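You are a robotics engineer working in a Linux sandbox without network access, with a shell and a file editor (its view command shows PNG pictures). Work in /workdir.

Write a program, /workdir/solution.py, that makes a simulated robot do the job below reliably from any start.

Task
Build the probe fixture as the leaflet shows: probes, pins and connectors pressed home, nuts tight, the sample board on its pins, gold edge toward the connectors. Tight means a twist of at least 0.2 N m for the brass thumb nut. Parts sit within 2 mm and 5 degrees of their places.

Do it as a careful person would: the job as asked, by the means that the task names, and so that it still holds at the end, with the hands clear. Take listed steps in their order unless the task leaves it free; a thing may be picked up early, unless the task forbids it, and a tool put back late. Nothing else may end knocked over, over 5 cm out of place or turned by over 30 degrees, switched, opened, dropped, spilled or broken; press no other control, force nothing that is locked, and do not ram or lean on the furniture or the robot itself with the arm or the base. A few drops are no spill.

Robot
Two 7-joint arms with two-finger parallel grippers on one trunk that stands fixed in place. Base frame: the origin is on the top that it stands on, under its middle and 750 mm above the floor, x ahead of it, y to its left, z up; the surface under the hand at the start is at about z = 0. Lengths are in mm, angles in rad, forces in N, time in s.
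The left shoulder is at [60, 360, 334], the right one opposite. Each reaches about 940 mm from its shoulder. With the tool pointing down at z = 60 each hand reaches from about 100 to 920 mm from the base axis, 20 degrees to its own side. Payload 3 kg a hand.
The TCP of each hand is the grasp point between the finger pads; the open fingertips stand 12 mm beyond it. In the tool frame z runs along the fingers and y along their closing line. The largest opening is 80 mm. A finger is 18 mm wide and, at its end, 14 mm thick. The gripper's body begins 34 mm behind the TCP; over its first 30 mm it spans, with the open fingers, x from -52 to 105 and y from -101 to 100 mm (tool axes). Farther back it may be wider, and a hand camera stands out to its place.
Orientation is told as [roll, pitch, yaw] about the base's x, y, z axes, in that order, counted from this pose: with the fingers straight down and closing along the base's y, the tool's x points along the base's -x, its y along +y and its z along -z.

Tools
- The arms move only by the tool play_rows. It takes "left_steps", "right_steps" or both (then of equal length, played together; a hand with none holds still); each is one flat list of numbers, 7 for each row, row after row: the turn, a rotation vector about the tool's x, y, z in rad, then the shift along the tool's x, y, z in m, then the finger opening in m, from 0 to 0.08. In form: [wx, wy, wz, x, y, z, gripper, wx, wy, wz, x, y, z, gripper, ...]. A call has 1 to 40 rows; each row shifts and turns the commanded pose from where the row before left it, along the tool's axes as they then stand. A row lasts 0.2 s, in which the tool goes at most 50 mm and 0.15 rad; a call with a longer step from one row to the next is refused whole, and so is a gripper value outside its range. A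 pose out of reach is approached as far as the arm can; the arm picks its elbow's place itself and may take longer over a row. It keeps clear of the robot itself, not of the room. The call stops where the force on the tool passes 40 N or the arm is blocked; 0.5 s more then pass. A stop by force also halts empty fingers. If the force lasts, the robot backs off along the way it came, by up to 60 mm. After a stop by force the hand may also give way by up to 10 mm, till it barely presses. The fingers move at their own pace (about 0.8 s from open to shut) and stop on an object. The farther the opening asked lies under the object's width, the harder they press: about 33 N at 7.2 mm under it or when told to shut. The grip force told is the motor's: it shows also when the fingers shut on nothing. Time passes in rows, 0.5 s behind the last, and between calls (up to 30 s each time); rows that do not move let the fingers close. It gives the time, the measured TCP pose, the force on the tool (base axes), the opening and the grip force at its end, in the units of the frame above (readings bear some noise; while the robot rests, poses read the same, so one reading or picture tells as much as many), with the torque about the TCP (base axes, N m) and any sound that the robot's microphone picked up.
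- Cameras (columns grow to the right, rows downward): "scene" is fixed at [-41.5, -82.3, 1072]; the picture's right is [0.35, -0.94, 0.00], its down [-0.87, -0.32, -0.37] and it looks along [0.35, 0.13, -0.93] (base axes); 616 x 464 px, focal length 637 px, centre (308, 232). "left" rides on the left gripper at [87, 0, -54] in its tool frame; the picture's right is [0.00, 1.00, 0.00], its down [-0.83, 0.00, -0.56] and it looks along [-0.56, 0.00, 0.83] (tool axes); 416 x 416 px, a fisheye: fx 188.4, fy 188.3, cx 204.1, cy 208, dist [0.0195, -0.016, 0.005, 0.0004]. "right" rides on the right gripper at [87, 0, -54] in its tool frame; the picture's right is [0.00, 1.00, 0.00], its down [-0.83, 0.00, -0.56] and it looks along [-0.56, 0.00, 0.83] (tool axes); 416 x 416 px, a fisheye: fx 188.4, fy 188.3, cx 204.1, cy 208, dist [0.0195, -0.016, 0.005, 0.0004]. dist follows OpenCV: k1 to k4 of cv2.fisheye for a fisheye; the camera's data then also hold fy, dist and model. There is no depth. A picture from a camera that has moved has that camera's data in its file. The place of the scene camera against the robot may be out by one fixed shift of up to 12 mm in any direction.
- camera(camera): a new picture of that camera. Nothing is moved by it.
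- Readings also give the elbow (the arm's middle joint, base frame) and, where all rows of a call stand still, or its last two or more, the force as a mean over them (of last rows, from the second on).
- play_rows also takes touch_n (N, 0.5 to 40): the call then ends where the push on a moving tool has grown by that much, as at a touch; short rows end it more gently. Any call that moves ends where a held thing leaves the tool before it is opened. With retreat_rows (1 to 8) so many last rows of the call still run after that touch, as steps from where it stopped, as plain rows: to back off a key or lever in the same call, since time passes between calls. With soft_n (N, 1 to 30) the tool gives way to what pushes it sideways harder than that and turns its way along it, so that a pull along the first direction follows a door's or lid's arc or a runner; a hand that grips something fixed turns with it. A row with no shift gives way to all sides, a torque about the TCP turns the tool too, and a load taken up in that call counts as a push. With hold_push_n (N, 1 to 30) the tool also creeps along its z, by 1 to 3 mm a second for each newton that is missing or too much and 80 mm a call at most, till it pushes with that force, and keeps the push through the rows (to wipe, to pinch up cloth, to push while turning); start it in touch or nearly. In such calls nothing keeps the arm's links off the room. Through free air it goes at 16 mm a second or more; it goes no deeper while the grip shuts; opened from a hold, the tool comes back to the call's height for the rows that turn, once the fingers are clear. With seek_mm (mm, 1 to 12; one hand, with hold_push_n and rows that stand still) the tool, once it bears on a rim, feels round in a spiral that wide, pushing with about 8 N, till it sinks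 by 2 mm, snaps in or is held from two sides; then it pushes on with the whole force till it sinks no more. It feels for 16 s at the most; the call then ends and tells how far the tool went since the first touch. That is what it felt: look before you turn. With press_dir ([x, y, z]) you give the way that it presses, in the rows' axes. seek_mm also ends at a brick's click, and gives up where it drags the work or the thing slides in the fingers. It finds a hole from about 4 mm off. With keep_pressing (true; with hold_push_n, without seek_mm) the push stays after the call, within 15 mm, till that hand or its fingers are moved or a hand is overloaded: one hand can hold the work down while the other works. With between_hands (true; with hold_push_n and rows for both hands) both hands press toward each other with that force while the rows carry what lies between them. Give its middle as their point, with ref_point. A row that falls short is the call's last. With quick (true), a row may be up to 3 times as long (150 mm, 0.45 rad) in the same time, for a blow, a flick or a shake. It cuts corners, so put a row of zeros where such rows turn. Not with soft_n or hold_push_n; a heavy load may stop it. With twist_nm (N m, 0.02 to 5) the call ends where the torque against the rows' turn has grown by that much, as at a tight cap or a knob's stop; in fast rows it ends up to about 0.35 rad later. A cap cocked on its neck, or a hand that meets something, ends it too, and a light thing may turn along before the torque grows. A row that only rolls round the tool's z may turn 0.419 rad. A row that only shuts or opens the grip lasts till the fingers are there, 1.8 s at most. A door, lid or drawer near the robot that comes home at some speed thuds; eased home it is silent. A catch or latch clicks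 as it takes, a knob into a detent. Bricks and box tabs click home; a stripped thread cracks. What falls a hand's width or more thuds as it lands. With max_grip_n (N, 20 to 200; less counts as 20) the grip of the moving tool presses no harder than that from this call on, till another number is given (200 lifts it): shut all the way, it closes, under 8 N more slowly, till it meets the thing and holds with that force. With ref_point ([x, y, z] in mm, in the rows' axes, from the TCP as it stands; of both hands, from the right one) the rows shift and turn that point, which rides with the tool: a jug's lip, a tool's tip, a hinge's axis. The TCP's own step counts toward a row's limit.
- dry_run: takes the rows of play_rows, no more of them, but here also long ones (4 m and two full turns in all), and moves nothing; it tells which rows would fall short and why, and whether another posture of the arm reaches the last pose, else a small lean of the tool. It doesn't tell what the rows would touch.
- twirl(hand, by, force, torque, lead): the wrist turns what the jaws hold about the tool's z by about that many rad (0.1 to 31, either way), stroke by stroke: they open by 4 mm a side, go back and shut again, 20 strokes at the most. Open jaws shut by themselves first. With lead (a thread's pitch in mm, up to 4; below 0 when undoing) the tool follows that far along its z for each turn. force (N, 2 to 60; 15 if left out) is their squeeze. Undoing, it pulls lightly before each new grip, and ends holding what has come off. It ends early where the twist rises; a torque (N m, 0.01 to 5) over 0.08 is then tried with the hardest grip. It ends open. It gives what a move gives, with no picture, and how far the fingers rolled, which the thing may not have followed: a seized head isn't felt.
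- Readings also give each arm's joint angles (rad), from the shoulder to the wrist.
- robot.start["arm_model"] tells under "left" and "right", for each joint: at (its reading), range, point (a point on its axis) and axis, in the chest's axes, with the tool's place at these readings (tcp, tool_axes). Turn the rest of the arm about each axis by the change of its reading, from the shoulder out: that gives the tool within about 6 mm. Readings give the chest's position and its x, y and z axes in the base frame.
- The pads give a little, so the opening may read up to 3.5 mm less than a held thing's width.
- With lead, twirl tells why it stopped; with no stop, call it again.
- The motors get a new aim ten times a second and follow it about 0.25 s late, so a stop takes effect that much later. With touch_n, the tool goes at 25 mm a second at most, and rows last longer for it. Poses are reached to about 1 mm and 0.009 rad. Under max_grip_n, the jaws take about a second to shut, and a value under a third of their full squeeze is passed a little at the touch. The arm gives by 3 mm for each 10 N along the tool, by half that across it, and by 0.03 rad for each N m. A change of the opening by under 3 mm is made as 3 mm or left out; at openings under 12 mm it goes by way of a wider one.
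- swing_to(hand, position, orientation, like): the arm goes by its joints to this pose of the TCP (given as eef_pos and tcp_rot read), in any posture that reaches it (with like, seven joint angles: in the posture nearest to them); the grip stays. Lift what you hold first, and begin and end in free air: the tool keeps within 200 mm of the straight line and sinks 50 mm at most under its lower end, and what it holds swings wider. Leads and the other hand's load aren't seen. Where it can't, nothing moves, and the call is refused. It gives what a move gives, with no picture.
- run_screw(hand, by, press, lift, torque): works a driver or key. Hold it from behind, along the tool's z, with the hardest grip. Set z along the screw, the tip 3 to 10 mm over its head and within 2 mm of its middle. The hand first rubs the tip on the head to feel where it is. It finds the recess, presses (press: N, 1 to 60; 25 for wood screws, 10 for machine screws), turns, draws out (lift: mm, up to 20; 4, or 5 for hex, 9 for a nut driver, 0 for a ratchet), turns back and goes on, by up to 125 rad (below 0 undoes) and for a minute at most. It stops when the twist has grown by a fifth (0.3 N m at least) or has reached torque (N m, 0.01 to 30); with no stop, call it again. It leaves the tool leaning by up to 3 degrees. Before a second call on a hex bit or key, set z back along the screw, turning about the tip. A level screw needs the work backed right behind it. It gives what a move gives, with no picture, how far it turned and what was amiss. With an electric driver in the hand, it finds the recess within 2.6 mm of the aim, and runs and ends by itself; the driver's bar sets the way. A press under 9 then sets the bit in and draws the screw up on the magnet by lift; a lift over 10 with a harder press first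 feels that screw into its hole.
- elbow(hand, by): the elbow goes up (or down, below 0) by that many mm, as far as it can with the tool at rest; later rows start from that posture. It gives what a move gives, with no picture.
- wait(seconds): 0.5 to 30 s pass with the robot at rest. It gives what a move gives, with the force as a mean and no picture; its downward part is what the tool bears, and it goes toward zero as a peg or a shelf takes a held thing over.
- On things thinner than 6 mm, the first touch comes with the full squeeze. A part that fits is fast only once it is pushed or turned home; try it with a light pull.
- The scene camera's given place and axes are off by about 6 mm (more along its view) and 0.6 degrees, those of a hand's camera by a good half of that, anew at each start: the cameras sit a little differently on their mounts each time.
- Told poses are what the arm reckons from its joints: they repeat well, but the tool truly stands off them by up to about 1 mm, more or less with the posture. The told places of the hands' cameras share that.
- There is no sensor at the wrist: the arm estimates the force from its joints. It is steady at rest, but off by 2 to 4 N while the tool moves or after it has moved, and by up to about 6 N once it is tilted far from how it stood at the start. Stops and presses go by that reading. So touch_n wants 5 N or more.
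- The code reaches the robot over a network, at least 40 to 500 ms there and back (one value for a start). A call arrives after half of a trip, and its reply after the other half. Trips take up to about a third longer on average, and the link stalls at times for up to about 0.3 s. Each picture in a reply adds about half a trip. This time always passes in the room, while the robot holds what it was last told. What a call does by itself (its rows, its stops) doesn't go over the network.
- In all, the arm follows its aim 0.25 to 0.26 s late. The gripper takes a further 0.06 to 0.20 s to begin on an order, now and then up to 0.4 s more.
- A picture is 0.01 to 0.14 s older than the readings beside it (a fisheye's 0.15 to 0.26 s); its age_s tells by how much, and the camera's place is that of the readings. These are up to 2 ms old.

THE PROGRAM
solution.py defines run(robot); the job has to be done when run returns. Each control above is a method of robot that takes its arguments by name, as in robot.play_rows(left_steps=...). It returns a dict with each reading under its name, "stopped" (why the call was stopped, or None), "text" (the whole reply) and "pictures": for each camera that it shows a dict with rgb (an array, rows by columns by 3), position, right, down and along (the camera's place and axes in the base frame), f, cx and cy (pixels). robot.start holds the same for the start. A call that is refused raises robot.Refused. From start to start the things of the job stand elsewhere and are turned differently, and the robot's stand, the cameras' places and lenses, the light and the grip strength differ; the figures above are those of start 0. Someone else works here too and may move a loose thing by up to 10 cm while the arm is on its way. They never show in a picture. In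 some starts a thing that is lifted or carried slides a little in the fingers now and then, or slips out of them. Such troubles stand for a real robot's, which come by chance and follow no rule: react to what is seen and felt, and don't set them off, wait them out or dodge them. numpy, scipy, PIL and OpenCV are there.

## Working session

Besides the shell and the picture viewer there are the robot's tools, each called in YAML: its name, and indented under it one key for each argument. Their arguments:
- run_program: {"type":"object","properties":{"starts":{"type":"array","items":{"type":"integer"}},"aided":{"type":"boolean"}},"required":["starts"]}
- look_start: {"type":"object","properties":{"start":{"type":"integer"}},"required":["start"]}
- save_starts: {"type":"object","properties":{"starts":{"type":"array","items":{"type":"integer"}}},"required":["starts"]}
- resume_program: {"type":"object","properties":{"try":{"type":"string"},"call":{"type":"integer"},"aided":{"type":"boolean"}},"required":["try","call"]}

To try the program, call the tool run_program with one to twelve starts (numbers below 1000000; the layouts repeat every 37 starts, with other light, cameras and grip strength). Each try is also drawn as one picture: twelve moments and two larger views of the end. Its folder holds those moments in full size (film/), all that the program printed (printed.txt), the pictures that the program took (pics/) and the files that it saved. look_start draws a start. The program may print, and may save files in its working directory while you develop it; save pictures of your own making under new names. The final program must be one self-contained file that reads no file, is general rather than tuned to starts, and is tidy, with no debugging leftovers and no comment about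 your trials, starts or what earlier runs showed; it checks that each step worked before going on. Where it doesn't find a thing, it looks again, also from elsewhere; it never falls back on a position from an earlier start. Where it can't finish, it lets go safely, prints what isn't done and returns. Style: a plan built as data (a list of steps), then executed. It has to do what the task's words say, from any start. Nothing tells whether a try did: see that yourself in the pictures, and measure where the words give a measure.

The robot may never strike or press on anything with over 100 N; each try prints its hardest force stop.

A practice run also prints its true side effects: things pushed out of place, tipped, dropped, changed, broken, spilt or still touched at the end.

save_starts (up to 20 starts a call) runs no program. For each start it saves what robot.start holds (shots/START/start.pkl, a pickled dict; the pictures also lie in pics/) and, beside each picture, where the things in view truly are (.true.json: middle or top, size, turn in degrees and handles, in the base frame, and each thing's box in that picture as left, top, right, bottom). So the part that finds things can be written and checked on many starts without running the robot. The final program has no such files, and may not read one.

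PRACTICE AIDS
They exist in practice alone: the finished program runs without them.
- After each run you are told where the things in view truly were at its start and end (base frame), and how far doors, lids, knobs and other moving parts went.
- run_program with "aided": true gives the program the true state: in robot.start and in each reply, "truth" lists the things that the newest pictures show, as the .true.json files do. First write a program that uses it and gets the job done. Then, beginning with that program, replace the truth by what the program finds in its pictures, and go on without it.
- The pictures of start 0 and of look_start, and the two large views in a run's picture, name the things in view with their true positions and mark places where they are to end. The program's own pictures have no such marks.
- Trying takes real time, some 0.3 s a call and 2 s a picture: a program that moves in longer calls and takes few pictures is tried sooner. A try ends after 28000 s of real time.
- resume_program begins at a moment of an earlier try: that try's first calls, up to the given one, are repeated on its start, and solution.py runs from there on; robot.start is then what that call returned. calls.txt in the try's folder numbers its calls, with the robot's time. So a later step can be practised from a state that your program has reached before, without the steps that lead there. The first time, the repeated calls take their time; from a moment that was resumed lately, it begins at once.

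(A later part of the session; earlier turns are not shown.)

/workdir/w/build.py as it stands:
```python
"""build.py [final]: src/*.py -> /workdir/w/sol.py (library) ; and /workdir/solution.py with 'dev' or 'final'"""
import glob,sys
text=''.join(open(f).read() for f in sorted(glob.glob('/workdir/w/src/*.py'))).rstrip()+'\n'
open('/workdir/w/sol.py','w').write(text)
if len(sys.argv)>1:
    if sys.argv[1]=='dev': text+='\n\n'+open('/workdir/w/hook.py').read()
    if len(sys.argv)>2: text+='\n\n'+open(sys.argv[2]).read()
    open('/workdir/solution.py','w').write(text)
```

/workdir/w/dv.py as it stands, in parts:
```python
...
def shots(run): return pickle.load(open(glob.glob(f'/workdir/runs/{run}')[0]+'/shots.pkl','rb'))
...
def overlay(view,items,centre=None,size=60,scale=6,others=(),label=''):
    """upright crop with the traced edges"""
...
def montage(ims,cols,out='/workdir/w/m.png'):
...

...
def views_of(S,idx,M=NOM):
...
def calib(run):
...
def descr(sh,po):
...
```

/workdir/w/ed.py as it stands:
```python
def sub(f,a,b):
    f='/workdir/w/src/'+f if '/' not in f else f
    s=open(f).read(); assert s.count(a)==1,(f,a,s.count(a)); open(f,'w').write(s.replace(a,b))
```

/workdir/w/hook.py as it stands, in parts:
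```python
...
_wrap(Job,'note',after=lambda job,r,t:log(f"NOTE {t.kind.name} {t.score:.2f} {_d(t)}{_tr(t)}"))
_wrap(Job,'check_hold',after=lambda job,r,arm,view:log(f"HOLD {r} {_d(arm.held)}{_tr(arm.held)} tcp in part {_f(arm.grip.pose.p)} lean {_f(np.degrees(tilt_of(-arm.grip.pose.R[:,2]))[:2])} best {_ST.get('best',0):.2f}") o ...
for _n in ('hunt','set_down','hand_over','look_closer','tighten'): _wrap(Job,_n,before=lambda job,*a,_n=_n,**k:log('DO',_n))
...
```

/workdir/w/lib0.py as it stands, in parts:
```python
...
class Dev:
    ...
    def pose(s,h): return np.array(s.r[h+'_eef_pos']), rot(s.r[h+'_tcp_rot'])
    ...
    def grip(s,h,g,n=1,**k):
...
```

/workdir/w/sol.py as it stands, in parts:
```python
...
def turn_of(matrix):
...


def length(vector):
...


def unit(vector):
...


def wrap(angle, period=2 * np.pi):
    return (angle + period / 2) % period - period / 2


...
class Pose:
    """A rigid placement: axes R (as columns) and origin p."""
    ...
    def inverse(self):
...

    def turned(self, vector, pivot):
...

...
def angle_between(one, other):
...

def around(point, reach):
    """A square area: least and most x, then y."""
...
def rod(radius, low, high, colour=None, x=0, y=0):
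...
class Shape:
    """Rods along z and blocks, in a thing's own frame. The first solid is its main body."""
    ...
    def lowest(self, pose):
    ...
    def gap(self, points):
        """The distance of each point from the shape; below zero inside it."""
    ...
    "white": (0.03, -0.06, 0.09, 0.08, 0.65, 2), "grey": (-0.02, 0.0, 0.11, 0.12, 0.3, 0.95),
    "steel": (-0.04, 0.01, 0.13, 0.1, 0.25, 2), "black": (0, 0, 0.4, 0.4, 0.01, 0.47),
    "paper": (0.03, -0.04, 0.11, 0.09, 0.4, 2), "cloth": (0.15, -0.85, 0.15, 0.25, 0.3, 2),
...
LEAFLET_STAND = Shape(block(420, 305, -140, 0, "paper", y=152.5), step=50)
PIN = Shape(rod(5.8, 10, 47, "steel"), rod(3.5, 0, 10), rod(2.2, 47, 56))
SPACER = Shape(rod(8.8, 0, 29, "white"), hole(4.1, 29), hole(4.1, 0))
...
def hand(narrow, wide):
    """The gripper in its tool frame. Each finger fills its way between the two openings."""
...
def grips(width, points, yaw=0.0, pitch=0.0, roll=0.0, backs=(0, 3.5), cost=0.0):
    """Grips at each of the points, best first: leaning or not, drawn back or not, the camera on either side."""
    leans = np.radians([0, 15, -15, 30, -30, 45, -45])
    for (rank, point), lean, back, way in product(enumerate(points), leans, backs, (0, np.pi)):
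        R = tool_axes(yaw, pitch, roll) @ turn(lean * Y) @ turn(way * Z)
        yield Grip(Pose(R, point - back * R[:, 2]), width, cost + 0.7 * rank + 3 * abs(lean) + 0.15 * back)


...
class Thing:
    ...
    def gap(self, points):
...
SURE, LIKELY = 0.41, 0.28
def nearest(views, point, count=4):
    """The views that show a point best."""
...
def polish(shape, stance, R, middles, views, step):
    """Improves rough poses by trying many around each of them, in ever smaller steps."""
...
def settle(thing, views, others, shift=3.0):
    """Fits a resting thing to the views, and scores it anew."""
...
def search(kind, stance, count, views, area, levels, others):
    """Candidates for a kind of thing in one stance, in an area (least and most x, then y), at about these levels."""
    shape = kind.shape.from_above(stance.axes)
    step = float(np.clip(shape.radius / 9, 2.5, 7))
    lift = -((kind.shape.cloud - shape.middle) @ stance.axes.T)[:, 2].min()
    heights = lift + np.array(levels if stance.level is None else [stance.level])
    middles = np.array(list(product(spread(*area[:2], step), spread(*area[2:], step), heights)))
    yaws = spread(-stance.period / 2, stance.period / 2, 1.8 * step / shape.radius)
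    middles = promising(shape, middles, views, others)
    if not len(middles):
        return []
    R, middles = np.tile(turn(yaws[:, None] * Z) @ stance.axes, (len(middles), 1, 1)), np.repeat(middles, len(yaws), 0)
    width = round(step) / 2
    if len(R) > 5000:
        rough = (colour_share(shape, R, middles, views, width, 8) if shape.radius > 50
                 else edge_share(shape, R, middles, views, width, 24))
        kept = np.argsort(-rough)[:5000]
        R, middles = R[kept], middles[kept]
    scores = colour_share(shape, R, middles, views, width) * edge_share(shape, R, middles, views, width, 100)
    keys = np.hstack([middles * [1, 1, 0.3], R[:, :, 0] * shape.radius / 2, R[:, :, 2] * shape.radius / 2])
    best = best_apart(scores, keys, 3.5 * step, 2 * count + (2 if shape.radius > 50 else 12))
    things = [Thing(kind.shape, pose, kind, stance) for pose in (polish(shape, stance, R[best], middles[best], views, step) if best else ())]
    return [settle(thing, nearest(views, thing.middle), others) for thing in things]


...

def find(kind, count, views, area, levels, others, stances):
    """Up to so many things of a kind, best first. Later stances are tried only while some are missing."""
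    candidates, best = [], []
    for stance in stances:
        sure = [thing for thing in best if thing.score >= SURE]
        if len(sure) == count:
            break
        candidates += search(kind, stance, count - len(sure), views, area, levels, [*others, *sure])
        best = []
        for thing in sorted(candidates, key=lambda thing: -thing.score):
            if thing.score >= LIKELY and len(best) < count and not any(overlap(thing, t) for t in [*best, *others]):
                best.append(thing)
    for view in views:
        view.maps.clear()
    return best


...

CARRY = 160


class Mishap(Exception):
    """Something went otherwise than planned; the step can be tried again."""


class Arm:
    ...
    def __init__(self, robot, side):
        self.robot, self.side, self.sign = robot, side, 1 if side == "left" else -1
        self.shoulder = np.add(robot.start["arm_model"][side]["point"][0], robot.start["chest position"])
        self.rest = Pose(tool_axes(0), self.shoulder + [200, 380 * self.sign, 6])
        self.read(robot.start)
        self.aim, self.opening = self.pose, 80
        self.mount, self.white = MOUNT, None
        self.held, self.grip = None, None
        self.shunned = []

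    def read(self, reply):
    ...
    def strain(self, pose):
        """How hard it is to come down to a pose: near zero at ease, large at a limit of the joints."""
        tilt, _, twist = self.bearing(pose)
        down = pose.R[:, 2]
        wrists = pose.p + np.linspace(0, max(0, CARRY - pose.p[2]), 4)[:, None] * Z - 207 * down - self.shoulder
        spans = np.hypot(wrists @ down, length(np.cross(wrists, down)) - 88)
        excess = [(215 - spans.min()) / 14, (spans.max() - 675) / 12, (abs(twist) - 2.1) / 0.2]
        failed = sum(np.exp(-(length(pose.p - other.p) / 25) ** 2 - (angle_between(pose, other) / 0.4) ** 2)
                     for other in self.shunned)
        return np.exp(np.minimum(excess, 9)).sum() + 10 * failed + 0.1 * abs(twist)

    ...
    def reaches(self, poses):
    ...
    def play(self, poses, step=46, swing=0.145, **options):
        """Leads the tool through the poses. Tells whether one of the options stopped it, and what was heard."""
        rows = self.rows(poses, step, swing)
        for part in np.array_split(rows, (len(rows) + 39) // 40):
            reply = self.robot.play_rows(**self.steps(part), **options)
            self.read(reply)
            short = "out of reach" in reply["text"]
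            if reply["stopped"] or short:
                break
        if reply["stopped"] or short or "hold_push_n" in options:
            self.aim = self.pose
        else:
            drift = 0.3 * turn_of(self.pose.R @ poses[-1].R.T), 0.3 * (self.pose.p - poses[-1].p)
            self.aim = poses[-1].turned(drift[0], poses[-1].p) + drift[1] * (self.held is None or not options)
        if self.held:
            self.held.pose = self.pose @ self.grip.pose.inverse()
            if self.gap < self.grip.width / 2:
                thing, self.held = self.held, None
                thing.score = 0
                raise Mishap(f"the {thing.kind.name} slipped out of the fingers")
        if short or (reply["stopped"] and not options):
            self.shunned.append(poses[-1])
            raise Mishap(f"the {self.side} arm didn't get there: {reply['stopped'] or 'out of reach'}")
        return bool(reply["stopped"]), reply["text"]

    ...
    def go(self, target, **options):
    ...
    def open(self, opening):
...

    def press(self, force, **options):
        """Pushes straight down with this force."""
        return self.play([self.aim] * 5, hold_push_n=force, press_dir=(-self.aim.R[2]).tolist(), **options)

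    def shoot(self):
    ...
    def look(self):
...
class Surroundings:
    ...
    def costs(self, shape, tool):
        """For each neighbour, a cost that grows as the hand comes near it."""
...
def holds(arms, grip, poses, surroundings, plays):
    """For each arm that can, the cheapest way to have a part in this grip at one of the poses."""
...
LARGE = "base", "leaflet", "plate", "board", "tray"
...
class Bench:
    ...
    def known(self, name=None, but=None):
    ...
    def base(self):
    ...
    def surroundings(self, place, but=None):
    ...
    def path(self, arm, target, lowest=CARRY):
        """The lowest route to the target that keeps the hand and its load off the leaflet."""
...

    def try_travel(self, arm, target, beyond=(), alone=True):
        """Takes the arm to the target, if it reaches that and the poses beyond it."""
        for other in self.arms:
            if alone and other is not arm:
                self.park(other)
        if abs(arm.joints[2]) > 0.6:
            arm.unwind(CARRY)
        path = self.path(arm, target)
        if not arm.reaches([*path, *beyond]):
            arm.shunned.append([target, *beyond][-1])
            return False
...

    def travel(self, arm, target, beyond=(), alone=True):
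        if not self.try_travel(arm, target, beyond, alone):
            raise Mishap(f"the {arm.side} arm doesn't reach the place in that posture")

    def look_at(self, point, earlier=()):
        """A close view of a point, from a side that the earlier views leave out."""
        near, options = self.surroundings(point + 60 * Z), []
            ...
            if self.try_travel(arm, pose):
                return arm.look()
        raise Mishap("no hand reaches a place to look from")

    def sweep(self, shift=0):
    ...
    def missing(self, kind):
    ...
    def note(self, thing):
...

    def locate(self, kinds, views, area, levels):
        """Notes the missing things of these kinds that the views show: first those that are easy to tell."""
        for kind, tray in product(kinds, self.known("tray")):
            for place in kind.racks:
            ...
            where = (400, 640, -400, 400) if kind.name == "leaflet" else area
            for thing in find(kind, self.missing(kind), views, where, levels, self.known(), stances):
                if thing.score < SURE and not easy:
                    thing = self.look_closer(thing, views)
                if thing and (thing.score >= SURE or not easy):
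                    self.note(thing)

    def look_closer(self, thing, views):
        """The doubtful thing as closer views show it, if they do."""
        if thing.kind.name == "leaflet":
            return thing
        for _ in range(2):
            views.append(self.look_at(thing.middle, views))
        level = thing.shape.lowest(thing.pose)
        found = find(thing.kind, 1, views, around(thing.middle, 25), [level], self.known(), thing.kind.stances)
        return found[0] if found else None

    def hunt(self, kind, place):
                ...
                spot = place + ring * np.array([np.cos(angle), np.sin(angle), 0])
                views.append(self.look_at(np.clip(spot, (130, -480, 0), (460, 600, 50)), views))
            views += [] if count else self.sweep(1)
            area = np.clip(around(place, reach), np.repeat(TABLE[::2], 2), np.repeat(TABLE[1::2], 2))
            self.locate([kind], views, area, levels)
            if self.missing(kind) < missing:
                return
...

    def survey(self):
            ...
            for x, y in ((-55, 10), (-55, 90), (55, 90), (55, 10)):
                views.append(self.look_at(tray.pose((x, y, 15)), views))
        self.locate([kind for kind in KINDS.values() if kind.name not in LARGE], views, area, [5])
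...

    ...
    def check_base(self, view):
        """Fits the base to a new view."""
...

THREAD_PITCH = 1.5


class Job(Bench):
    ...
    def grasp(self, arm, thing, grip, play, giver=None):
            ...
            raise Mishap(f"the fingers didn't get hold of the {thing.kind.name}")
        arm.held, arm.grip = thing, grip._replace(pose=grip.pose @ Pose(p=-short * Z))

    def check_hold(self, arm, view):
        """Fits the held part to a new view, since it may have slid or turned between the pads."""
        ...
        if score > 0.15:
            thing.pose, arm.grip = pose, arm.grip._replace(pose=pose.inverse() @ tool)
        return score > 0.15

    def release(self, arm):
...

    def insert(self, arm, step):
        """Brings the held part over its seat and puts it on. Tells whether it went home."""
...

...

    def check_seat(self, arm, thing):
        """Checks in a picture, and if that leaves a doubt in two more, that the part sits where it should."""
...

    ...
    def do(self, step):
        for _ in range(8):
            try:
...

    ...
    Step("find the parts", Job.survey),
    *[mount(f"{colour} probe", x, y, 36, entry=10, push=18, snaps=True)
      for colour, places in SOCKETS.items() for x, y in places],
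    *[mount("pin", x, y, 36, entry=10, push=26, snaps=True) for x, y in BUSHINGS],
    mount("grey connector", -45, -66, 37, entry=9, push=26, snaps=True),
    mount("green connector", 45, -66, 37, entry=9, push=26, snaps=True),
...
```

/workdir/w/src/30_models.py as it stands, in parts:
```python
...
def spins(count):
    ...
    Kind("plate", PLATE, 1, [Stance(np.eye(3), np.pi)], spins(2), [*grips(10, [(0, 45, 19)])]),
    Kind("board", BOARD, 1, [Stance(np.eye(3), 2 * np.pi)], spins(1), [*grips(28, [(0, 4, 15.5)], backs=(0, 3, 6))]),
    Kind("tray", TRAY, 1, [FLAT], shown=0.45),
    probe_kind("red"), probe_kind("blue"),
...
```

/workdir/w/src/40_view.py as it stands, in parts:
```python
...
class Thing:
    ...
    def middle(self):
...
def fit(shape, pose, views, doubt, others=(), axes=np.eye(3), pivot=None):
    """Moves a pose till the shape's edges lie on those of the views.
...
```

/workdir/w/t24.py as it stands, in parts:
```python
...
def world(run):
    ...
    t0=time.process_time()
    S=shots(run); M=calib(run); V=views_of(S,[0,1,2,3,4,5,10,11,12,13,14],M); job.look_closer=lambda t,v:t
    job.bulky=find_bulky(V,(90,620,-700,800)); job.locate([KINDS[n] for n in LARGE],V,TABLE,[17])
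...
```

```bash
cd /workdir/w; cat > e.py <<'EOF'
from ed import sub
sub('30_models.py', '"steel": (-0.04, 0.01, 0.13, 0.1, 0.25, 2)', '"steel": (-0.1, 0.02, 0.24, 0.15, 0.12, 2)')
sub('30_models.py', 'PIN = Shape(rod(5.8, 10, 47, "steel"), rod(3.5, 0, 10), rod(2.2, 47, 56))', 'PIN = Shape(rod(5.9, 10, 47, "steel"), rod(3.5, 0.5, 10), rod(2.2, 47, 55))')
sub('30_models.py', 'width, cost + 0.7 * rank + 3 * abs(lean) + 0.15 * back)', 'width, cost + 0.7 * rank + 3 * abs(lean) + 0.25 * back)')

# the arm
sub('60_arm.py', '''        excess = [(215 - spans.min()) / 14, (spans.max() - 675) / 12, (abs(twist) - 2.1) / 0.2]
        failed = sum(np.exp(-(length(pose.p - other.p) / 25) ** 2 - (angle_between(pose, other) / 0.4) ** 2)
                     for other in self.shunned)
''', '''        room = length(pose(BULGES)[:, None, :2] - self.columns) - BULGE_ROOM
        excess = [(215 - spans.min()) / 14, (spans.max() - 675) / 12, (abs(twist) - 2.1) / 0.2, (20 - room.min()) / 6]
        failed = sum(np.exp(-(length(pose.p - other.p) / 35) ** 2 - (angle_between(pose, other) / 0.45) ** 2)
                     for other in self.shunned)
''')
sub('60_arm.py', '''CARRY = 160
''', '''CARRY = 160

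# Outer points of the hand and the wrist, and how far each must stay from the other arm's column and from the mast.
BULGES = np.array([(0, 100, -70), (0, -100, -70), (105, 0, -70), (0, 0, -207)])
BULGE_ROOM = np.array([(122, 68), (122, 68), (122, 68), (194, 98)])
''')
sub('60_arm.py', '''        self.read(robot.start)
''', '''        self.columns = np.array([self.shoulder[:2] * [1, -1] - [14, 0], [self.shoulder[0] - 100, 0]])
        self.read(robot.start)
''')
sub('60_arm.py', '''            drift = 0.3 * turn_of(self.pose.R @ poses[-1].R.T), 0.3 * (self.pose.p - poses[-1].p)
            self.aim = poses[-1].turned(drift[0], poses[-1].p) + drift[1] * (self.held is None or not options)
''', '''            end = poses[-1]
            self.aim = end.turned(beyond(turn_of(self.pose.R @ end.R.T), 0.012), end.p) + beyond(self.pose.p - end.p, 0.8)
''')
sub('60_arm.py', '''            raise Mishap(f"the {self.side} arm didn't get there: {reply['stopped'] or 'out of reach'}")''',
'''            raise Mishap(f"the {self.side} arm {'fell short' if short else 'was stopped on its way'}")''')
sub('60_arm.py', '''    def press(self, force, **options):
        """Pushes straight down with this force."""
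        return self.play([self.aim] * 5, hold_push_n=force, press_dir=(-self.aim.R[2]).tolist(), **options)
''', '''    def press(self, force, **options):
        """Pushes straight down with this force. Tells what was heard."""
        return self.play([self.aim] * 8, hold_push_n=force, press_dir=(-self.aim.R[2]).tolist(), **options)[1]
''')
sub('10_head.py', '''def wrap(angle''', '''def beyond(vector, leeway):
    """The part of a vector that exceeds the leeway."""
    return unit(vector) * max(0, length(vector) - leeway)


def wrap(angle''')

# the bench
sub('80_bench.py', '''    def try_travel(self, arm, target, beyond=(), alone=True):
        """Takes the arm to the target, if it reaches that and the poses beyond it."""''', '''    def try_travel(self, arm, target, onward=(), alone=True):
        """Takes the arm to the target, if it reaches that and the poses that follow."""''')
sub('80_bench.py', '''        if not arm.reaches([*path, *beyond]):
            arm.shunned.append([target, *beyond][-1])''', '''        if not arm.reaches([*path, *onward]):
            arm.shunned.append([target, *onward][-1])''')
sub('80_bench.py', '''    def travel(self, arm, target, beyond=(), alone=True):
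        if not self.try_travel(arm, target, beyond, alone):''', '''    def travel(self, arm, target, onward=(), alone=True):
        if not self.try_travel(arm, target, onward, alone):''')
sub('80_bench.py', '''        """A close view of a point, from a side that the earlier views leave out."""''', '''        """A list with a close view of a point, from a side that the earlier views leave out, if a hand gets there."""''')
sub('80_bench.py', '''                return arm.look()
        raise Mishap("no hand reaches a place to look from")
''', '''                return [arm.look()]
        return []
''')
sub('80_bench.py', '''    def locate(self, kinds, views, area, levels):
        """Notes the missing things of these kinds that the views show: first those that are easy to tell."""
''', '''    def locate(self, kinds, views, area, levels, trust=True):
        """Notes the missing things of these kinds that the views show: first those that are easy to tell."""
''')
sub('80_bench.py', '''            for thing in find(kind, self.missing(kind), views, where, levels, self.known(), stances):
                if thing.score < SURE and not easy:
                    thing = self.look_closer(thing, views)
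                if thing and (thing.score >= SURE or not easy):
                    self.note(thing)

    def look_closer(self, thing, views):
        """The doubtful thing as closer views show it, if they do."""
        if thing.kind.name == "leaflet":
            return thing
        for _ in range(2):
            views.append(self.look_at(thing.middle, views))
        level = thing.shape.lowest(thing.pose)
        found = find(thing.kind, 1, views, around(thing.middle, 25), [level], self.known(), thing.kind.stances)
        return found[0] if found else None
''', '''            for thing in find(kind, self.missing(kind), views, where, levels, self.known(), stances, self.bears):
                if thing.score >= SURE and trust:
                    self.note(thing)
                elif not easy:
                    self.look_closer(thing, views)

    def bears(self, thing):
        """Whether there is something for the thing to rest on."""
        cloud = thing.pose(thing.shape.cloud)
        return (cloud[:, 2].min() < 5 or thing.kind.name in LARGE or any(other.gap(cloud).min() < 4 for other in self.known())
                or any(length(self.bulky - thing.middle) < 30))

    def look_closer(self, thing, views):
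        """Notes a doubtful thing as closer views show it, if they do."""
        found = [thing]
        if thing.kind.name != "leaflet":
            for _ in range(2):
                views += self.look_at(thing.middle, views)
            area, level = around(thing.middle, 25), thing.shape.lowest(thing.pose)
            found = find(thing.kind, 1, views, area, [level], self.known(), thing.kind.stances, self.bears)
        for thing in found:
            self.note(thing)
''')
sub('80_bench.py', '''                views.append(self.look_at(np.clip(spot, (130, -480, 0), (460, 600, 50)), views))''', '''                views += self.look_at(np.clip(spot, (130, -480, 0), (460, 600, 50)), views)''')
sub('80_bench.py', '''            self.locate([kind], views, area, levels)
''', '''            self.locate([kind], views, area, levels, trust=not ring and count)
''')
sub('80_bench.py', '''                views.append(self.look_at(tray.pose((x, y, 15)), views))''', '''                views += self.look_at(tray.pose((x, y, 15)), views)''')
sub('50_match.py', '''def find(kind, count, views, area, levels, others, stances):
    """Up to so many things of a kind, best first. Later stances are tried only while some are missing."""''', '''def find(kind, count, views, area, levels, others, stances, plausible):
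    """Up to so many plausible things of a kind, best first. Later stances are tried only while some are missing."""''')
sub('50_match.py', '''        candidates += search(kind, stance, count - len(sure), views, area, levels, [*others, *sure])''', '''        candidates += filter(plausible, search(kind, stance, count - len(sure), views, area, levels, [*others, *sure]))''')
sub('50_match.py', '''    things = [Thing(kind.shape, pose, kind, stance) for pose in (polish(shape, stance, R[best], middles[best], views, step) if best else ())]
    return [settle(thing, nearest(views, thing.middle), others) for thing in things]
''', '''    poses = polish(shape, stance, R[best], middles[best], views, step) if best else []
    if kind.round and 0 < stance.period and abs(stance.axes[2, 2]) < 0.1:
        poses += [pose.turned(np.pi * Z, pose(shape.middle)) for pose in poses[:2 * count]]
    things = [Thing(kind.shape, pose, kind, stance) for pose in poses]
    return [settle(thing, nearest(views, thing.middle), others) for thing in things]
''')

# the skills
sub('85_job.py', '''        arm.held, arm.grip = thing, grip._replace(pose=grip.pose @ Pose(p=-short * Z))
''', '''        off = target.inverse()(arm.pose.p) * [1, 0, 1]
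        arm.held, arm.grip = thing, grip._replace(pose=grip.pose @ Pose(p=off))
''')
sub('85_job.py', '''            thing.pose, arm.grip = pose, arm.grip._replace(pose=pose.inverse() @ tool)
        return score > 0.15
''', '''            thing.pose, arm.grip = pose, arm.grip._replace(pose=pose.inverse() @ tool)
''')
s=open('src/85_job.py').read()
a=s.index('    def insert(self, arm, step):'); b=s.index('    def check_seat(')
s=s[:a]+'''    def lower(self, arm, step, home, seek):
        """Feels the held part down till the tool is at home. Tells whether it went there."""
        def touch(shift):
            top = home + shift + (step.entry + 3) * Z
            arm.play([arm.aim + max(0, top.p[2] - arm.aim.p[2]) * Z, top, top], step=8)
            heard = arm.go(home + shift + (step.rest - 0.5) * Z, step=step.pace, touch_n=6)[1]
            return arm.pose.p[2] - home.p[2], heard

        slack, heights = np.clip((step.entry - step.rest) / 3, 1.8, 5), {}
        across = unit(np.cross(home.R[:, 1], Z))
        for peck in PECKS if step.snaps else [0]:
            heights[peck], heard = touch(peck * across)
            if step.snaps and heights[peck] < step.entry - 1.7:
                heard += arm.press(step.push)
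                break
        else:
            if step.snaps:
                _, heard = touch(min(heights, key=lambda peck: heights[peck] + 0.3 * abs(peck)) * across)
        if "snap" not in heard if step.snaps else step.rest or heights[0] > slack / 2:
            heard += arm.press(step.push, seek_mm=seek)
        off = arm.pose.p - home.p - step.rest * Z
        return "snap" in heard if step.snaps else off[2] < slack and length(off[:2]) < 4

    def insert(self, arm, step):
        """Brings the held part over its seat and puts it on. Tells whether it went home."""
        thing, seat = arm.held, self.base.pose @ step.seat
        twins = [seat @ twin for twin in thing.kind.twins]
        options = holds([arm], arm.grip, twins, self.surroundings(seat.p + 20 * Z), (7,))
        if not options:
            return False
        seat = self.base.pose.inverse() @ options[0].pose

        def over(height):
            return self.base.pose @ (seat + height * Z) @ arm.grip.pose

        def align():
            view = arm.look()
            self.check_hold(arm, view)
            self.check_base(view)

        self.travel(arm, over(CARRY - over(0).p[2]), [over(0)])
        align()
        for seek in (3, 4, 6):
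            arm.go(over(step.entry + 9), step=30)
            align()
            if self.lower(arm, step, over(0), seek):
                thing.seat = seat + step.rest * Z
                return True
            arm.go(arm.aim + (over(step.entry + 5).p - arm.aim.p)[2] * Z, step=8)
        return False

'''+s[b:]
s=s.replace('THREAD_PITCH = 1.5\n','THREAD_PITCH = 1.5\nPECKS = 0, 0.9, -0.9, 1.8, -1.8\n')
s=s.replace('views.append(self.look_at(thing.middle, views))','views += self.look_at(thing.middle, views)')
s=s.replace('for _ in range(8):','for _ in range(12):')
open('src/85_job.py','w').write(s)
sub('90_plan.py','''entry=10, push=18, snaps=True)''','''entry=10, push=18, snaps=True, pace=2)''')
sub('90_plan.py','''entry=10, push=26, snaps=True)''','''entry=10, push=26, snaps=True, pace=2)''')
sub('90_plan.py','''-45, -66, 37, entry=9, push=26, snaps=True)''','''-45, -66, 37, entry=9, push=26, snaps=True, pace=2)''')
sub('90_plan.py',''' 45, -66, 37, entry=9, push=26, snaps=True)''',''' 45, -66, 37, entry=9, push=26, snaps=True, pace=2)''')
EOF
python3 e.py; sed -i 's/log(f"HOLD {r} /log(f"HOLD /' hook.py; python3 build.py dev; python3 - <<'EOF'
import sys; sys.path.insert(0,'/workdir/w')
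import sol
print('ok')
EOF
sed -i 's/job.look_closer=lambda t,v:t/job.look_closer=lambda t,v:job.note(t)/' t24.py; mkdir -p oldworld; cp world_*.pkl oldworld/; rm world_013_start{1,9,26,20}.pkl; (OMP_NUM_THREADS=1 timeout 500 python3 t24.py 1 9 > o1.txt 2>&1 &) ; OMP_NUM_THREADS=1 timeout 500 python3 t24.py 26 20; cat o1.txt
```

```text
ok
013_start26 28s base63 leaf67 plat60 boar51 tray48 red 52 red 55 red 55 blue52 blue49 blue54 pin51 pin52 gree62 nut75 nut74 nut73 nut73 spac86 spac75 spac74 spac68 grey52 missing []
   red probe 5.8 25.5s (288.9,-410.0,31.7) tilt 0 yaw -93 | l c3.1 g2.0 w11 t15 z38 | l c0.6 g2.0 w11 t15 z65 | 
   red probe 6.4 10.5s (243.2,-409.6,32.0) tilt 0 yaw -90 | l c3.7 g2.0 w11 t15 z39 | l c0.6 g2.0 w11 t15 z65 | 
   blue probe 5.1 10.1s (243.2,-359.7,31.8) tilt 0 yaw -91 | l c0.7 g2.0 w11 t15 z39 | l c2.4 g2.0 w11 t15 z65 | 
   pin 4.1 6.2s (289.0,-459.8,36.7) tilt 0 yaw -91 | r c1.7 g0.8 w12 t15 z45 | r c1.7 g0.8 w12 t15 z72 | 
   nut 3.7 8.3s (335.0,-460.3,15.1) tilt 0 yaw -7 | r c2.4 g0.9 w25 t0 z26 | r c0.5 g0.9 w25 t0 z88 | 
   nut 3.9 6.5s (335.3,-360.0,15.3) tilt 0 yaw -9 | l c0.8 g1.7 w25 t15 z27 | l c1.5 g1.7 w25 t15 z88 | 
013_start26 l1 l6 l6 l2 l3 l5 r4 r5 l2 r2 l1 r1 r1 r3 r2 l2 r4 l4 r5 l2 84s
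013_start20 39s base55 leaf74 plat59 boar54 tray61 red 53 red 48 red 48 blue51 blue54 blue48 pin43 pin43 nut73 nut73 nut73 nut72 spac78 spac68 spac64 spac64 gree51 grey46 missing []
   grey connector 15.5 3.4s (458.9,-16.1,8.7) tilt 97 yaw 88 | l c6.6 g3.0 w44 t8 z15 | r c1.0 g0.0 w13 t0 z62 | (array([-53.,  -0.,   0.]), array([-90.]))
   green connector 13.7 3.9s (432.5,-172.0,14.1) tilt 90 yaw 55 | l c3.1 g2.2 w34 t0 z21 | r c1.0 g0.0 w13 t0 z62 | (array([-68.,  15.,   0.]), array([-214.]))
   spacer 9.2 16.7s (464.6,-92.2,14.8) tilt 97 yaw 180 | l c2.6 g4.6 w17 t38 z20 | l c1.9 g4.6 w17 t45 z54 | 
   plate 10.9 0.1s (276.0,518.0,26.8) tilt 0 yaw -2 | l c6.4 g2.4 w10 t30 z40 | l c2.1 g2.4 w10 t30 z86 | 
   board 6.0 0.1s (278.2,380.2,27.8) tilt 0 yaw 11 | r c4.7 g0.8 w28 t0 z37 | r c0.6 g0.8 w28 t0 z101 | 
013_start20 r1 l1 l1 r2 r1 l3 l1 l0 l15 l14 r0 r0 l1 l9 l11 r2 r2 l2 r2 r6 32s
013_start1 28s base53 leaf85 plat54 boar59 tray58 red 50 red 51 red 53 blue55 blue50 blue48 pin42 pin40 grey52 nut75 nut74 nut74 nut70 spac86 spac79 spac76 spac66 gree57 missing []
   blue probe 2.9 4.1s (288.9,-60.2,32.1) tilt 0 yaw -97 | r c0.1 g1.2 w11 t0 z39 | r c1.6 g1.2 w11 t0 z65 | 
   plate 7.6 0.1s (213.2,491.2,25.0) tilt 8 yaw 11 | l c1.6 g3.2 w10 t37 z39 | l c2.8 g3.2 w10 t45 z85 | 
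Traceback (most recent call last):
  File "/workdir/w/t24.py", line 28, in <module>
    way=job.choose([t for t in job.known(step.part) if not t.seat],seat)
  File "/workdir/w/sol.py", line 1311, in choose
    raise Unfinished(f"the fingers find no room around the {things[0].kind.name}")
sol.Unfinished: the fingers find no room around the board
```

```bash
cd /workdir/w; cat > t35.py <<'EOF'
from t24 import *
job=world('013_start1')
for t in job.things:
    if t.kind.name in LARGE: print(t.kind.name,descr(t.shape,t.pose),t.score)
b=job.known('board')[0]; near=job.surroundings(b.middle,b)
for g in b.kind.grips[:8]:
    tool=b.pose@g.pose
    c=near.costs(hand(28,35),tool)
    print(f'{g.cost:.1f}',[f'{a.strain(tool):.1f}' for a in job.arms],[(t.kind.name if t else 'bulky',round(x,1)) for t,x in zip(near.things,c) if x>.2], hand(28,35).lowest(tool).round(1))
print(len(job.bulky)); 
B=job.bulky[length(job.bulky[:,:2]-b.middle[:2])<120]; print(B.min(0),B.max(0)) if len(B) else 0
EOF
OMP_NUM_THREADS=1 python3 t35.py; cat o1.txt | tail -8
```

```text
base (315.1,164.8,39.4) tilt 0 yaw -90 0.5337481549924735
leaflet (646.1,143.7,102.8) tilt 60 yaw -91 0.845221369326134
plate (213.2,491.2,25.0) tilt 8 yaw 11 0.5375056907877866
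board (294.4,348.2,28.2) tilt 0 yaw -3 0.5933676015106994
tray (334.7,-85.6,11.5) tilt 0 yaw -90 0.5806095308655346
0.0 ['2.5', '129.1'] [('base', np.float64(150.7))] 22.5
0.0 ['0.7', '133.1'] [('base', np.float64(150.7))] 22.5
0.8 ['2.4', '129.6'] [('base', np.float64(150.7))] 25.5
0.8 ['0.7', '133.6'] [('base', np.float64(150.7))] 25.5
1.5 ['2.4', '130.1'] [('base', np.float64(112.5))] 28.5
1.5 ['0.6', '134.1'] [('base', np.float64(112.5))] 28.5
1.5 ['3.3', '2.2'] [('base', np.float64(150.7))] 23.3
1.5 ['2.2', '6.3'] [('base', np.float64(150.7))] 23.3
4190
   blue probe 2.9 4.1s (288.9,-60.2,32.1) tilt 0 yaw -97 | r c0.1 g1.2 w11 t0 z39 | r c1.6 g1.2 w11 t0 z65 | 
   plate 7.6 0.1s (213.2,491.2,25.0) tilt 8 yaw 11 | l c1.6 g3.2 w10 t37 z39 | l c2.8 g3.2 w10 t45 z85 | 
Traceback (most recent call last):
  File "/workdir/w/t24.py", line 28, in <module>
    way=job.choose([t for t in job.known(step.part) if not t.seat],seat)
  File "/workdir/w/sol.py", line 1311, in choose
    raise Unfinished(f"the fingers find no room around the {things[0].kind.name}")
sol.Unfinished: the fingers find no room around the board
```

```bash
cd /workdir/w; cat > t36.py <<'EOF'
from t24 import *
ims=[]
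for run in ('013_start1','013_start9','013_start20','013_start26'):
    job=world(run); S=shots(run); M=calib(run); v=views_of(S,[15],M)[0]; b=job.known('board')[0]
    po=fit(b.shape,b.pose,[v],[.02,.02,.05,2,2,2]); ims.append(overlay(v,[(b.shape,po)],b.middle,size=85,scale=4,label=run))
montage(ims,2)
EOF
OMP_NUM_THREADS=1 python3 t36.py
```

```text
013_start9 48s base53 leaf54 plat68 boar58 tray66 red 50 red 52 red 49 blue57 blue52 blue49 pin49 pin44 nut75 nut75 nut71 nut68 spac77 spac74 spac69 spac92 gree51 grey52 missing []
```

View /workdir/w/m.png

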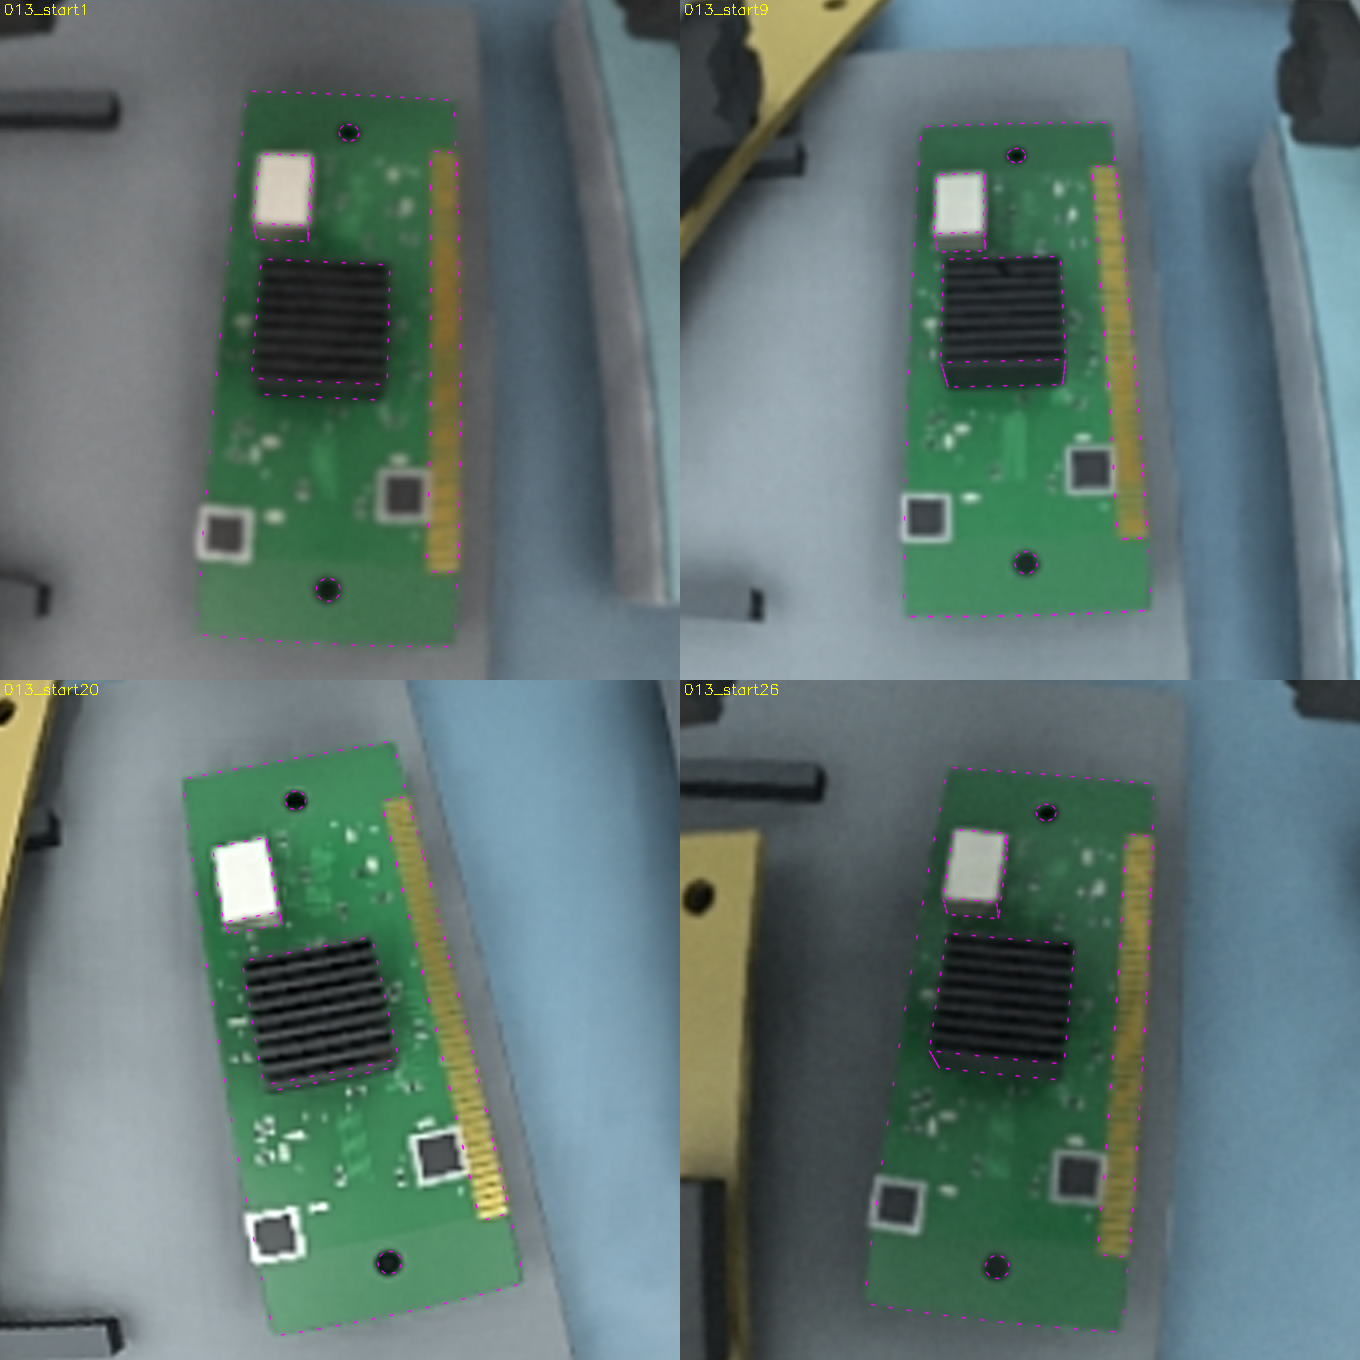

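```bash
cd /workdir/w; cat > e.py <<'EOF'
from ed import sub
sub('30_models.py', '''spins(1), [*grips(28, [(0, 4, 15.5)], backs=(0, 3, 6))]),''', '''spins(1),
         [*grips(28, [(0, 4, 15.5)], backs=(0, 3, 6)), *grips(27, [(0, -4, 15.5)], np.pi / 2, backs=(0, 3, 6), cost=1.5)]),''')
EOF
python3 e.py; python3 build.py dev; (OMP_NUM_THREADS=1 timeout 500 python3 t24.py 1 > o1.txt 2>&1 &) ; OMP_NUM_THREADS=1 timeout 500 python3 t24.py 9; cat o1.txt
```

```text
   grey connector 17.4 5.8s (369.2,-175.3,14.0) tilt 90 yaw -78 | l c6.7 g2.2 w44 t0 z21 | r c1.0 g0.0 w13 t0 z62 | (array([-68.,  15.,   0.]), array([-214.]))
   green connector 38.6 3.7s (450.2,-202.6,14.6) tilt 90 yaw 32 | r c19.7 g3.8 w34 t30 z21 | RELAY | 
   spacer 9.3 22.4s (386.2,-245.3,10.0) tilt 90 yaw -86 | r c1.8 g2.2 w17 t0 z14 | l c0.2 g0.7 w17 t0 z65 | (array([45.,  0., -0.]), array([90.]))
013_start9 r1 l1 l1 l1 l2 l3 l0 l0 l17 r39 r1 r2 r1 r9 l1 r2 l2 r1 r2 r4 49s
   plate 7.6 0.1s (213.2,491.2,25.0) tilt 8 yaw 11 | l c1.6 g3.2 w10 t37 z39 | l c2.8 g3.2 w10 t45 z85 | 
013_start1 r1 l1 l1 r2 r1 r3 l1 l0 r2 r2 r1 r0 l0 r1 l8 r1 l2 r2 r2 r5 11s
```

run_program:
  starts: [0,1,24,3]
  aided: true

```text
start 0: the program ran to its end; ended at 882 s after 456 calls; force stops 0; side effects: none; picture: runs/019_start0/film.png
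truly, at the start (base frame, mm): fixture base middle [316.0, 130.0, 40.0], turned -172.0 degrees; white spacer middle [412.0, -135.0, 22.0], turned 73.0 degrees; white spacer middle [377.0, -108.0, 22.0], turned -92.0 degrees; white spacer middle [375.0, -158.0, 22.0], turned -92.0 degrees; white spacer middle [398.0, -227.0, 22.0], turned -39.0 degrees; guide plate middle [403.0, 441.0, 25.0], turned -176.0 degrees; green sample board middle [332.0, 311.0, 28.0], turned 6.0 degrees; red probe middle [237.0, -153.0, 32.0], turned -92.0 degrees; blue probe middle [240.0, -53.0, 32.0], turned -92.0 degrees; red probe middle [283.0, -155.0, 32.0], turned -92.0 degrees; blue probe middle [239.0, -103.0, 32.0], turned -92.0 degrees; blue probe middle [285.0, -105.0, 32.0], turned -92.0 degrees; red probe middle [286.0, -55.0, 32.0], turned -92.0 degrees; locating pin middle [235.0, -203.0, 38.0], turned -92.0 degrees; locating pin middle [281.0, -205.0, 38.0], turned -92.0 degrees; grey connector middle [423.0, -89.0, 25.0], turned -92.0 degrees
truly, at the end (base frame, mm): fixture base middle [316.0, 130.0, 40.0], turned -172.0 degrees; white spacer middle [228.0, 136.0, 49.0], turned 83.0 degrees; white spacer middle [409.0, 85.0, 49.0], turned -4.0 degrees; white spacer middle [239.0, 60.0, 49.0], turned -54.0 degrees; white spacer middle [399.0, 160.0, 49.0], turned -55.0 degrees; guide plate middle [141.0, 39.0, 30.0], turned 59.0 degrees; green sample board middle [332.0, 311.0, 28.0], turned 6.0 degrees; red probe middle [289.0, 123.0, 59.0], turned -113.0 degrees; blue probe middle [316.0, 127.0, 59.0], turned -7.0 degrees; red probe middle [293.0, 89.0, 59.0], turned -53.0 degrees; blue probe middle [321.0, 93.0, 59.0], turned -156.0 degrees; blue probe middle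 [349.0, 97.0, 59.0], turned -8.0 degrees; red probe middle [344.0, 131.0, 59.0], turned -22.0 degrees; locating pin middle [374.0, 118.0, 65.0], turned -130.0 degrees; locating pin middle [263.0, 102.0, 65.0], turned -115.0 degrees; grey connector middle [352.0, 201.0, 52.0], turned 8.0 degrees
put the plate at (0, 20): the base isn't where it was.
The right arm keeps its posture: it found no way there; nothing moved
The right arm keeps its posture: it found no way there; nothing moved
The right arm keeps its posture: it found no way there; nothing moved
The right arm keeps its posture: it found no way there; nothing moved
Stopped, because the base wasn't found. Not done: put the plate at (0, 20); put the nut at (-86, -18); tighten the nut at (-86, -18); put the nut at (86, 58); tighten the nut at (86, 58); put the nut at (86, -18); tighten the nut at (86, -18); put the nut at (-86, 58); tighten the nut at (-86, 58); put the board at (0, 20).

start 1: the program ran to its end; ended at 1061 s after 565 calls; force stops 0; side effects: none; picture: runs/019_start1/film.png
truly, at the start (base frame, mm): fixture base middle [315.0, 165.0, 40.0], turned -90.0 degrees; white spacer middle [379.0, -24.0, 22.0], turned -84.0 degrees; white spacer middle [343.0, -62.0, 22.0], turned -163.0 degrees; white spacer middle [381.0, -110.0, 22.0], turned -90.0 degrees; white spacer middle [381.0, -160.0, 22.0], turned -90.0 degrees; guide plate middle [212.0, 491.0, 24.0], turned 11.0 degrees; green sample board middle [294.0, 349.0, 28.0], turned -3.0 degrees; red probe middle [243.0, -110.0, 32.0], turned -90.0 degrees; blue probe middle [243.0, -10.0, 32.0], turned -90.0 degrees; red probe middle [289.0, -110.0, 32.0], turned -90.0 degrees; blue probe middle [243.0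, -60.0, 32.0], turned -90.0 degrees; blue probe middle [289.0, -60.0, 32.0], turned -90.0 degrees; red probe middle [289.0, -10.0, 32.0], turned -90.0 degrees; locating pin middle [243.0, -160.0, 38.0], turned -90.0 degrees; locating pin middle [289.0, -160.0, 38.0], turned -90.0 degrees; grey connector middle [427.0, -40.0, 25.0], turned -90.0 degrees
truly, at the end (base frame, mm): fixture base middle [315.0, 165.0, 40.0], turned -90.0 degrees; white spacer middle [373.0, 251.0, 49.0], turned -142.0 degrees; white spacer middle [297.0, 79.0, 49.0], turned -179.0 degrees; white spacer middle [373.0, 79.0, 49.0], turned -20.0 degrees; white spacer middle [297.0, 251.0, 49.0], turned -105.0 degrees; guide plate middle [136.0, 82.0, 28.0], turned -150.0 degrees; green sample board middle [294.0, 349.0, 28.0], turned -3.0 degrees; red probe middle [318.0, 193.0, 59.0], turned -118.0 degrees; blue probe middle [352.0, 193.0, 59.0], turned -15.0 degrees; red probe middle [318.0, 137.0, 59.0], turned -45.0 degrees; blue probe middle [352.0, 165.0, 59.0], turned -72.0 degrees; blue probe middle [318.0, 165.0, 59.0], turned -117.0 degrees; red probe middle [352.0, 137.0, 59.0], turned -76.0 degrees; locating pin middle [335.0, 221.0, 65.0], turned -47.0 degrees; locating pin middle [335.0, 109.0, 65.0], turned -77.0 degrees; grey connector middle [249.0, 210.0, 51.0], turned -90.0 degrees
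put the red probe at (-28, 3): the red probe didn't go home.
put the plate at (0, 20): the base isn't where it was.
Stopped, because the base wasn't found. Not done: put the plate at (0, 20); put the nut at (-86, -18); tighten the nut at (-86, -18); put the nut at (86, 58); tighten the nut at (86, 58); put the nut at (86, -18); tighten the nut at (86, -18); put the nut at (-86, 58); tighten the nut at (-86, 58); put the board at (0, 20).

start 24: the program ran to its end; ended at 413 s after 206 calls; force stops 0; side effects: none; picture: runs/019_start24/film.png
truly, at the start (base frame, mm): fixture base middle [223.0, 61.0, 40.0], turned -14.0 degrees; white spacer middle [381.0, -110.0, 22.0], turned -90.0 degrees; white spacer middle [381.0, -160.0, 22.0], turned -90.0 degrees; white spacer middle [348.0, -210.0, 22.0], turned 48.0 degrees; white spacer middle [381.0, -260.0, 22.0], turned -90.0 degrees; guide plate middle [305.0, 392.0, 27.0], turned -1.0 degrees; green sample board middle [304.0, 281.0, 28.0], turned -1.0 degrees; red probe middle [243.0, -210.0, 32.0], turned -90.0 degrees; blue probe middle [243.0, -110.0, 32.0], turned -90.0 degrees; red probe middle [289.0, -210.0, 32.0], turned -90.0 degrees; blue probe middle [243.0, -160.0, 32.0], turned -90.0 degrees; blue probe middle [289.0, -160.0, 32.0], turned -90.0 degrees; red probe middle [289.0, -110.0, 32.0], turned -90.0 degrees; locating pin middle [243.0, -260.0, 38.0], turned -90.0 degrees; locating pin middle [289.0, -260.0, 38.0], turned -90.0 degrees; grey connector middle [427.0, -140.0, 25.0], turned -90.0 degrees
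truly, at the end (base frame, mm): fixture base middle [223.0, 61.0, 40.0], turned -14.0 degrees; white spacer middle [381.0, -110.0, 22.0], turned -90.0 degrees; white spacer middle [381.0, -160.0, 22.0], turned -90.0 degrees; white spacer middle [348.0, -210.0, 22.0], turned 48.0 degrees; white spacer middle [381.0, -260.0, 22.0], turned -90.0 degrees; guide plate middle [305.0, 392.0, 27.0], turned -1.0 degrees; green sample board middle [304.0, 281.0, 28.0], turned -1.0 degrees; red probe middle [251.0, 57.0, 59.0], turned -132.0 degrees; blue probe middle [239.0, 78.0, 39.0], turned -22.0 degrees; red probe middle [259.0, 90.0, 59.0], turned -87.0 degrees; blue probe middle [224.0, 64.0, 59.0], turned -139.0 degrees; blue probe middle [205.0, 103.0, 59.0], turned 0.0 degrees; red probe middle [197.0, 71.0, 59.0], turned -11.0 degrees; locating pin middle [243.0, -260.0, 38.0], turned -90.0 degrees; locating pin middle [289.0, -260.0, 38.0], turned -90.0 degrees; grey connector middle [427.0, -140.0, 25.0], turned -90.0 degrees
put the blue probe at (0, 3): the blue probe slipped out of the fingers.
Stopped, because the fingers find no room around the blue probe. Not done: put the blue probe at (0, 37); put the pin at (-56, 20); put the pin at (56, 20); put the grey connector at (-45, -66); put the green connector at (45, -66); put the spacer at (-86, -18); put the spacer at (86, 58); put the spacer at (86, -18); put the spacer at (-86, 58); put the plate at (0, 20); put the nut at (-86, -18); tighten the nut at (-86, -18); put the nut at (86, 58); tighten the nut at (86, 58); put the nut at (86, -18); tighten the nut at (86, -18); put the nut at (-86, 58); tighten the nut at (-86, 58); put the board at (0, 20).

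start 3: the program ran to its end; ended at 857 s after 363 calls; force stops 0; side effects: none; picture: runs/019_start3/film.png
truly, at the start (base frame, mm): fixture base middle [308.0, 106.0, 40.0], turned 158.0 degrees; white spacer middle [421.0, -49.0, 22.0], turned 30.0 degrees; white spacer middle [447.0, -225.0, 22.0], turned 169.0 degrees; white spacer middle [468.0, -115.0, 8.0], turned 90.0 degrees; white spacer middle [408.0, -222.0, 22.0], turned 178.0 degrees; guide plate middle [227.0, 432.0, 27.0], turned -1.0 degrees; green sample board middle [287.0, 301.0, 28.0], turned 8.0 degrees; red probe middle [243.0, -160.0, 32.0], turned -90.0 degrees; blue probe middle [243.0, -60.0, 32.0], turned -90.0 degrees; red probe middle [289.0, -160.0, 32.0], turned -90.0 degrees; blue probe middle [243.0, -110.0, 32.0], turned -90.0 degrees; blue probe middle [289.0, -110.0, 32.0], turned -90.0 degrees; red probe middle [289.0, -60.0, 32.0], turned -90.0 degrees; locating pin middle [243.0, -210.0, 38.0], turned -90.0 degrees; locating pin middle [289.0, -210.0, 38.0], turned -90.0 degrees; grey connector middle [392.0, -114.0, 21.0], turned 85.0 degrees
truly, at the end (base frame, mm): fixture base middle [308.0, 106.0, 40.0], turned 158.0 degrees; white spacer middle [421.0, -49.0, 22.0], turned 30.0 degrees; white spacer middle [206.0, 85.0, 49.0], turned -100.0 degrees; white spacer middle [236.0, 155.0, 49.0], turned -142.0 degrees; white spacer middle [395.0, 90.0, 49.0], turned -155.0 degrees; guide plate middle [227.0, 432.0, 27.0], turned -1.0 degrees; green sample board middle [287.0, 301.0, 28.0], turned 8.0 degrees; locating pin middle [352.0, 66.0, 65.0], turned 23.0 degrees; grey connector middle [375.0, 150.0, 51.0], turned 158.0 degrees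; brass thumb nut middle [335.0, -60.0, 15.0], turned -90.0 degrees; brass thumb nut middle [335.0, -110.0, 15.0], turned -90.0 degrees; brass thumb nut middle [335.0, -160.0, 15.0], turned -90.0 degrees; brass thumb nut middle [335.0, -210.0, 15.0], turned -90.0 degrees; yellow t-shirt middle [412.0, 680.0, 43.0], its own corners (two of the hem, then the upper outer ends) [[290.0, 691.0, 6.0], [428.0, 697.0, 5.0], [303.0, 581.0, 9.0], [333.0, 747.0, 5.0]], the middle of its top edge [545.0, 656.0, 13.0], 13% lying open; laundry tote middle [415.0, 675.0, 38.0], turned -90.0 degrees
put the spacer at (-86, 58): the left arm doesn't reach the place in that posture.
put the spacer at (-86, 58): the right arm doesn't reach the place in that posture.
put the spacer at (-86, 58): the left arm doesn't reach the place in that posture.
Stopped, because the fingers find no room around the spacer. Not done: put the spacer at (-86, 58); put the plate at (0, 20); put the nut at (-86, -18); tighten the nut at (-86, -18); put the nut at (86, 58); tighten the nut at (86, 58); put the nut at (86, -18); tighten the nut at (86, -18); put the nut at (-86, 58); tighten the nut at (-86, 58); put the board at (0, 20).
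```

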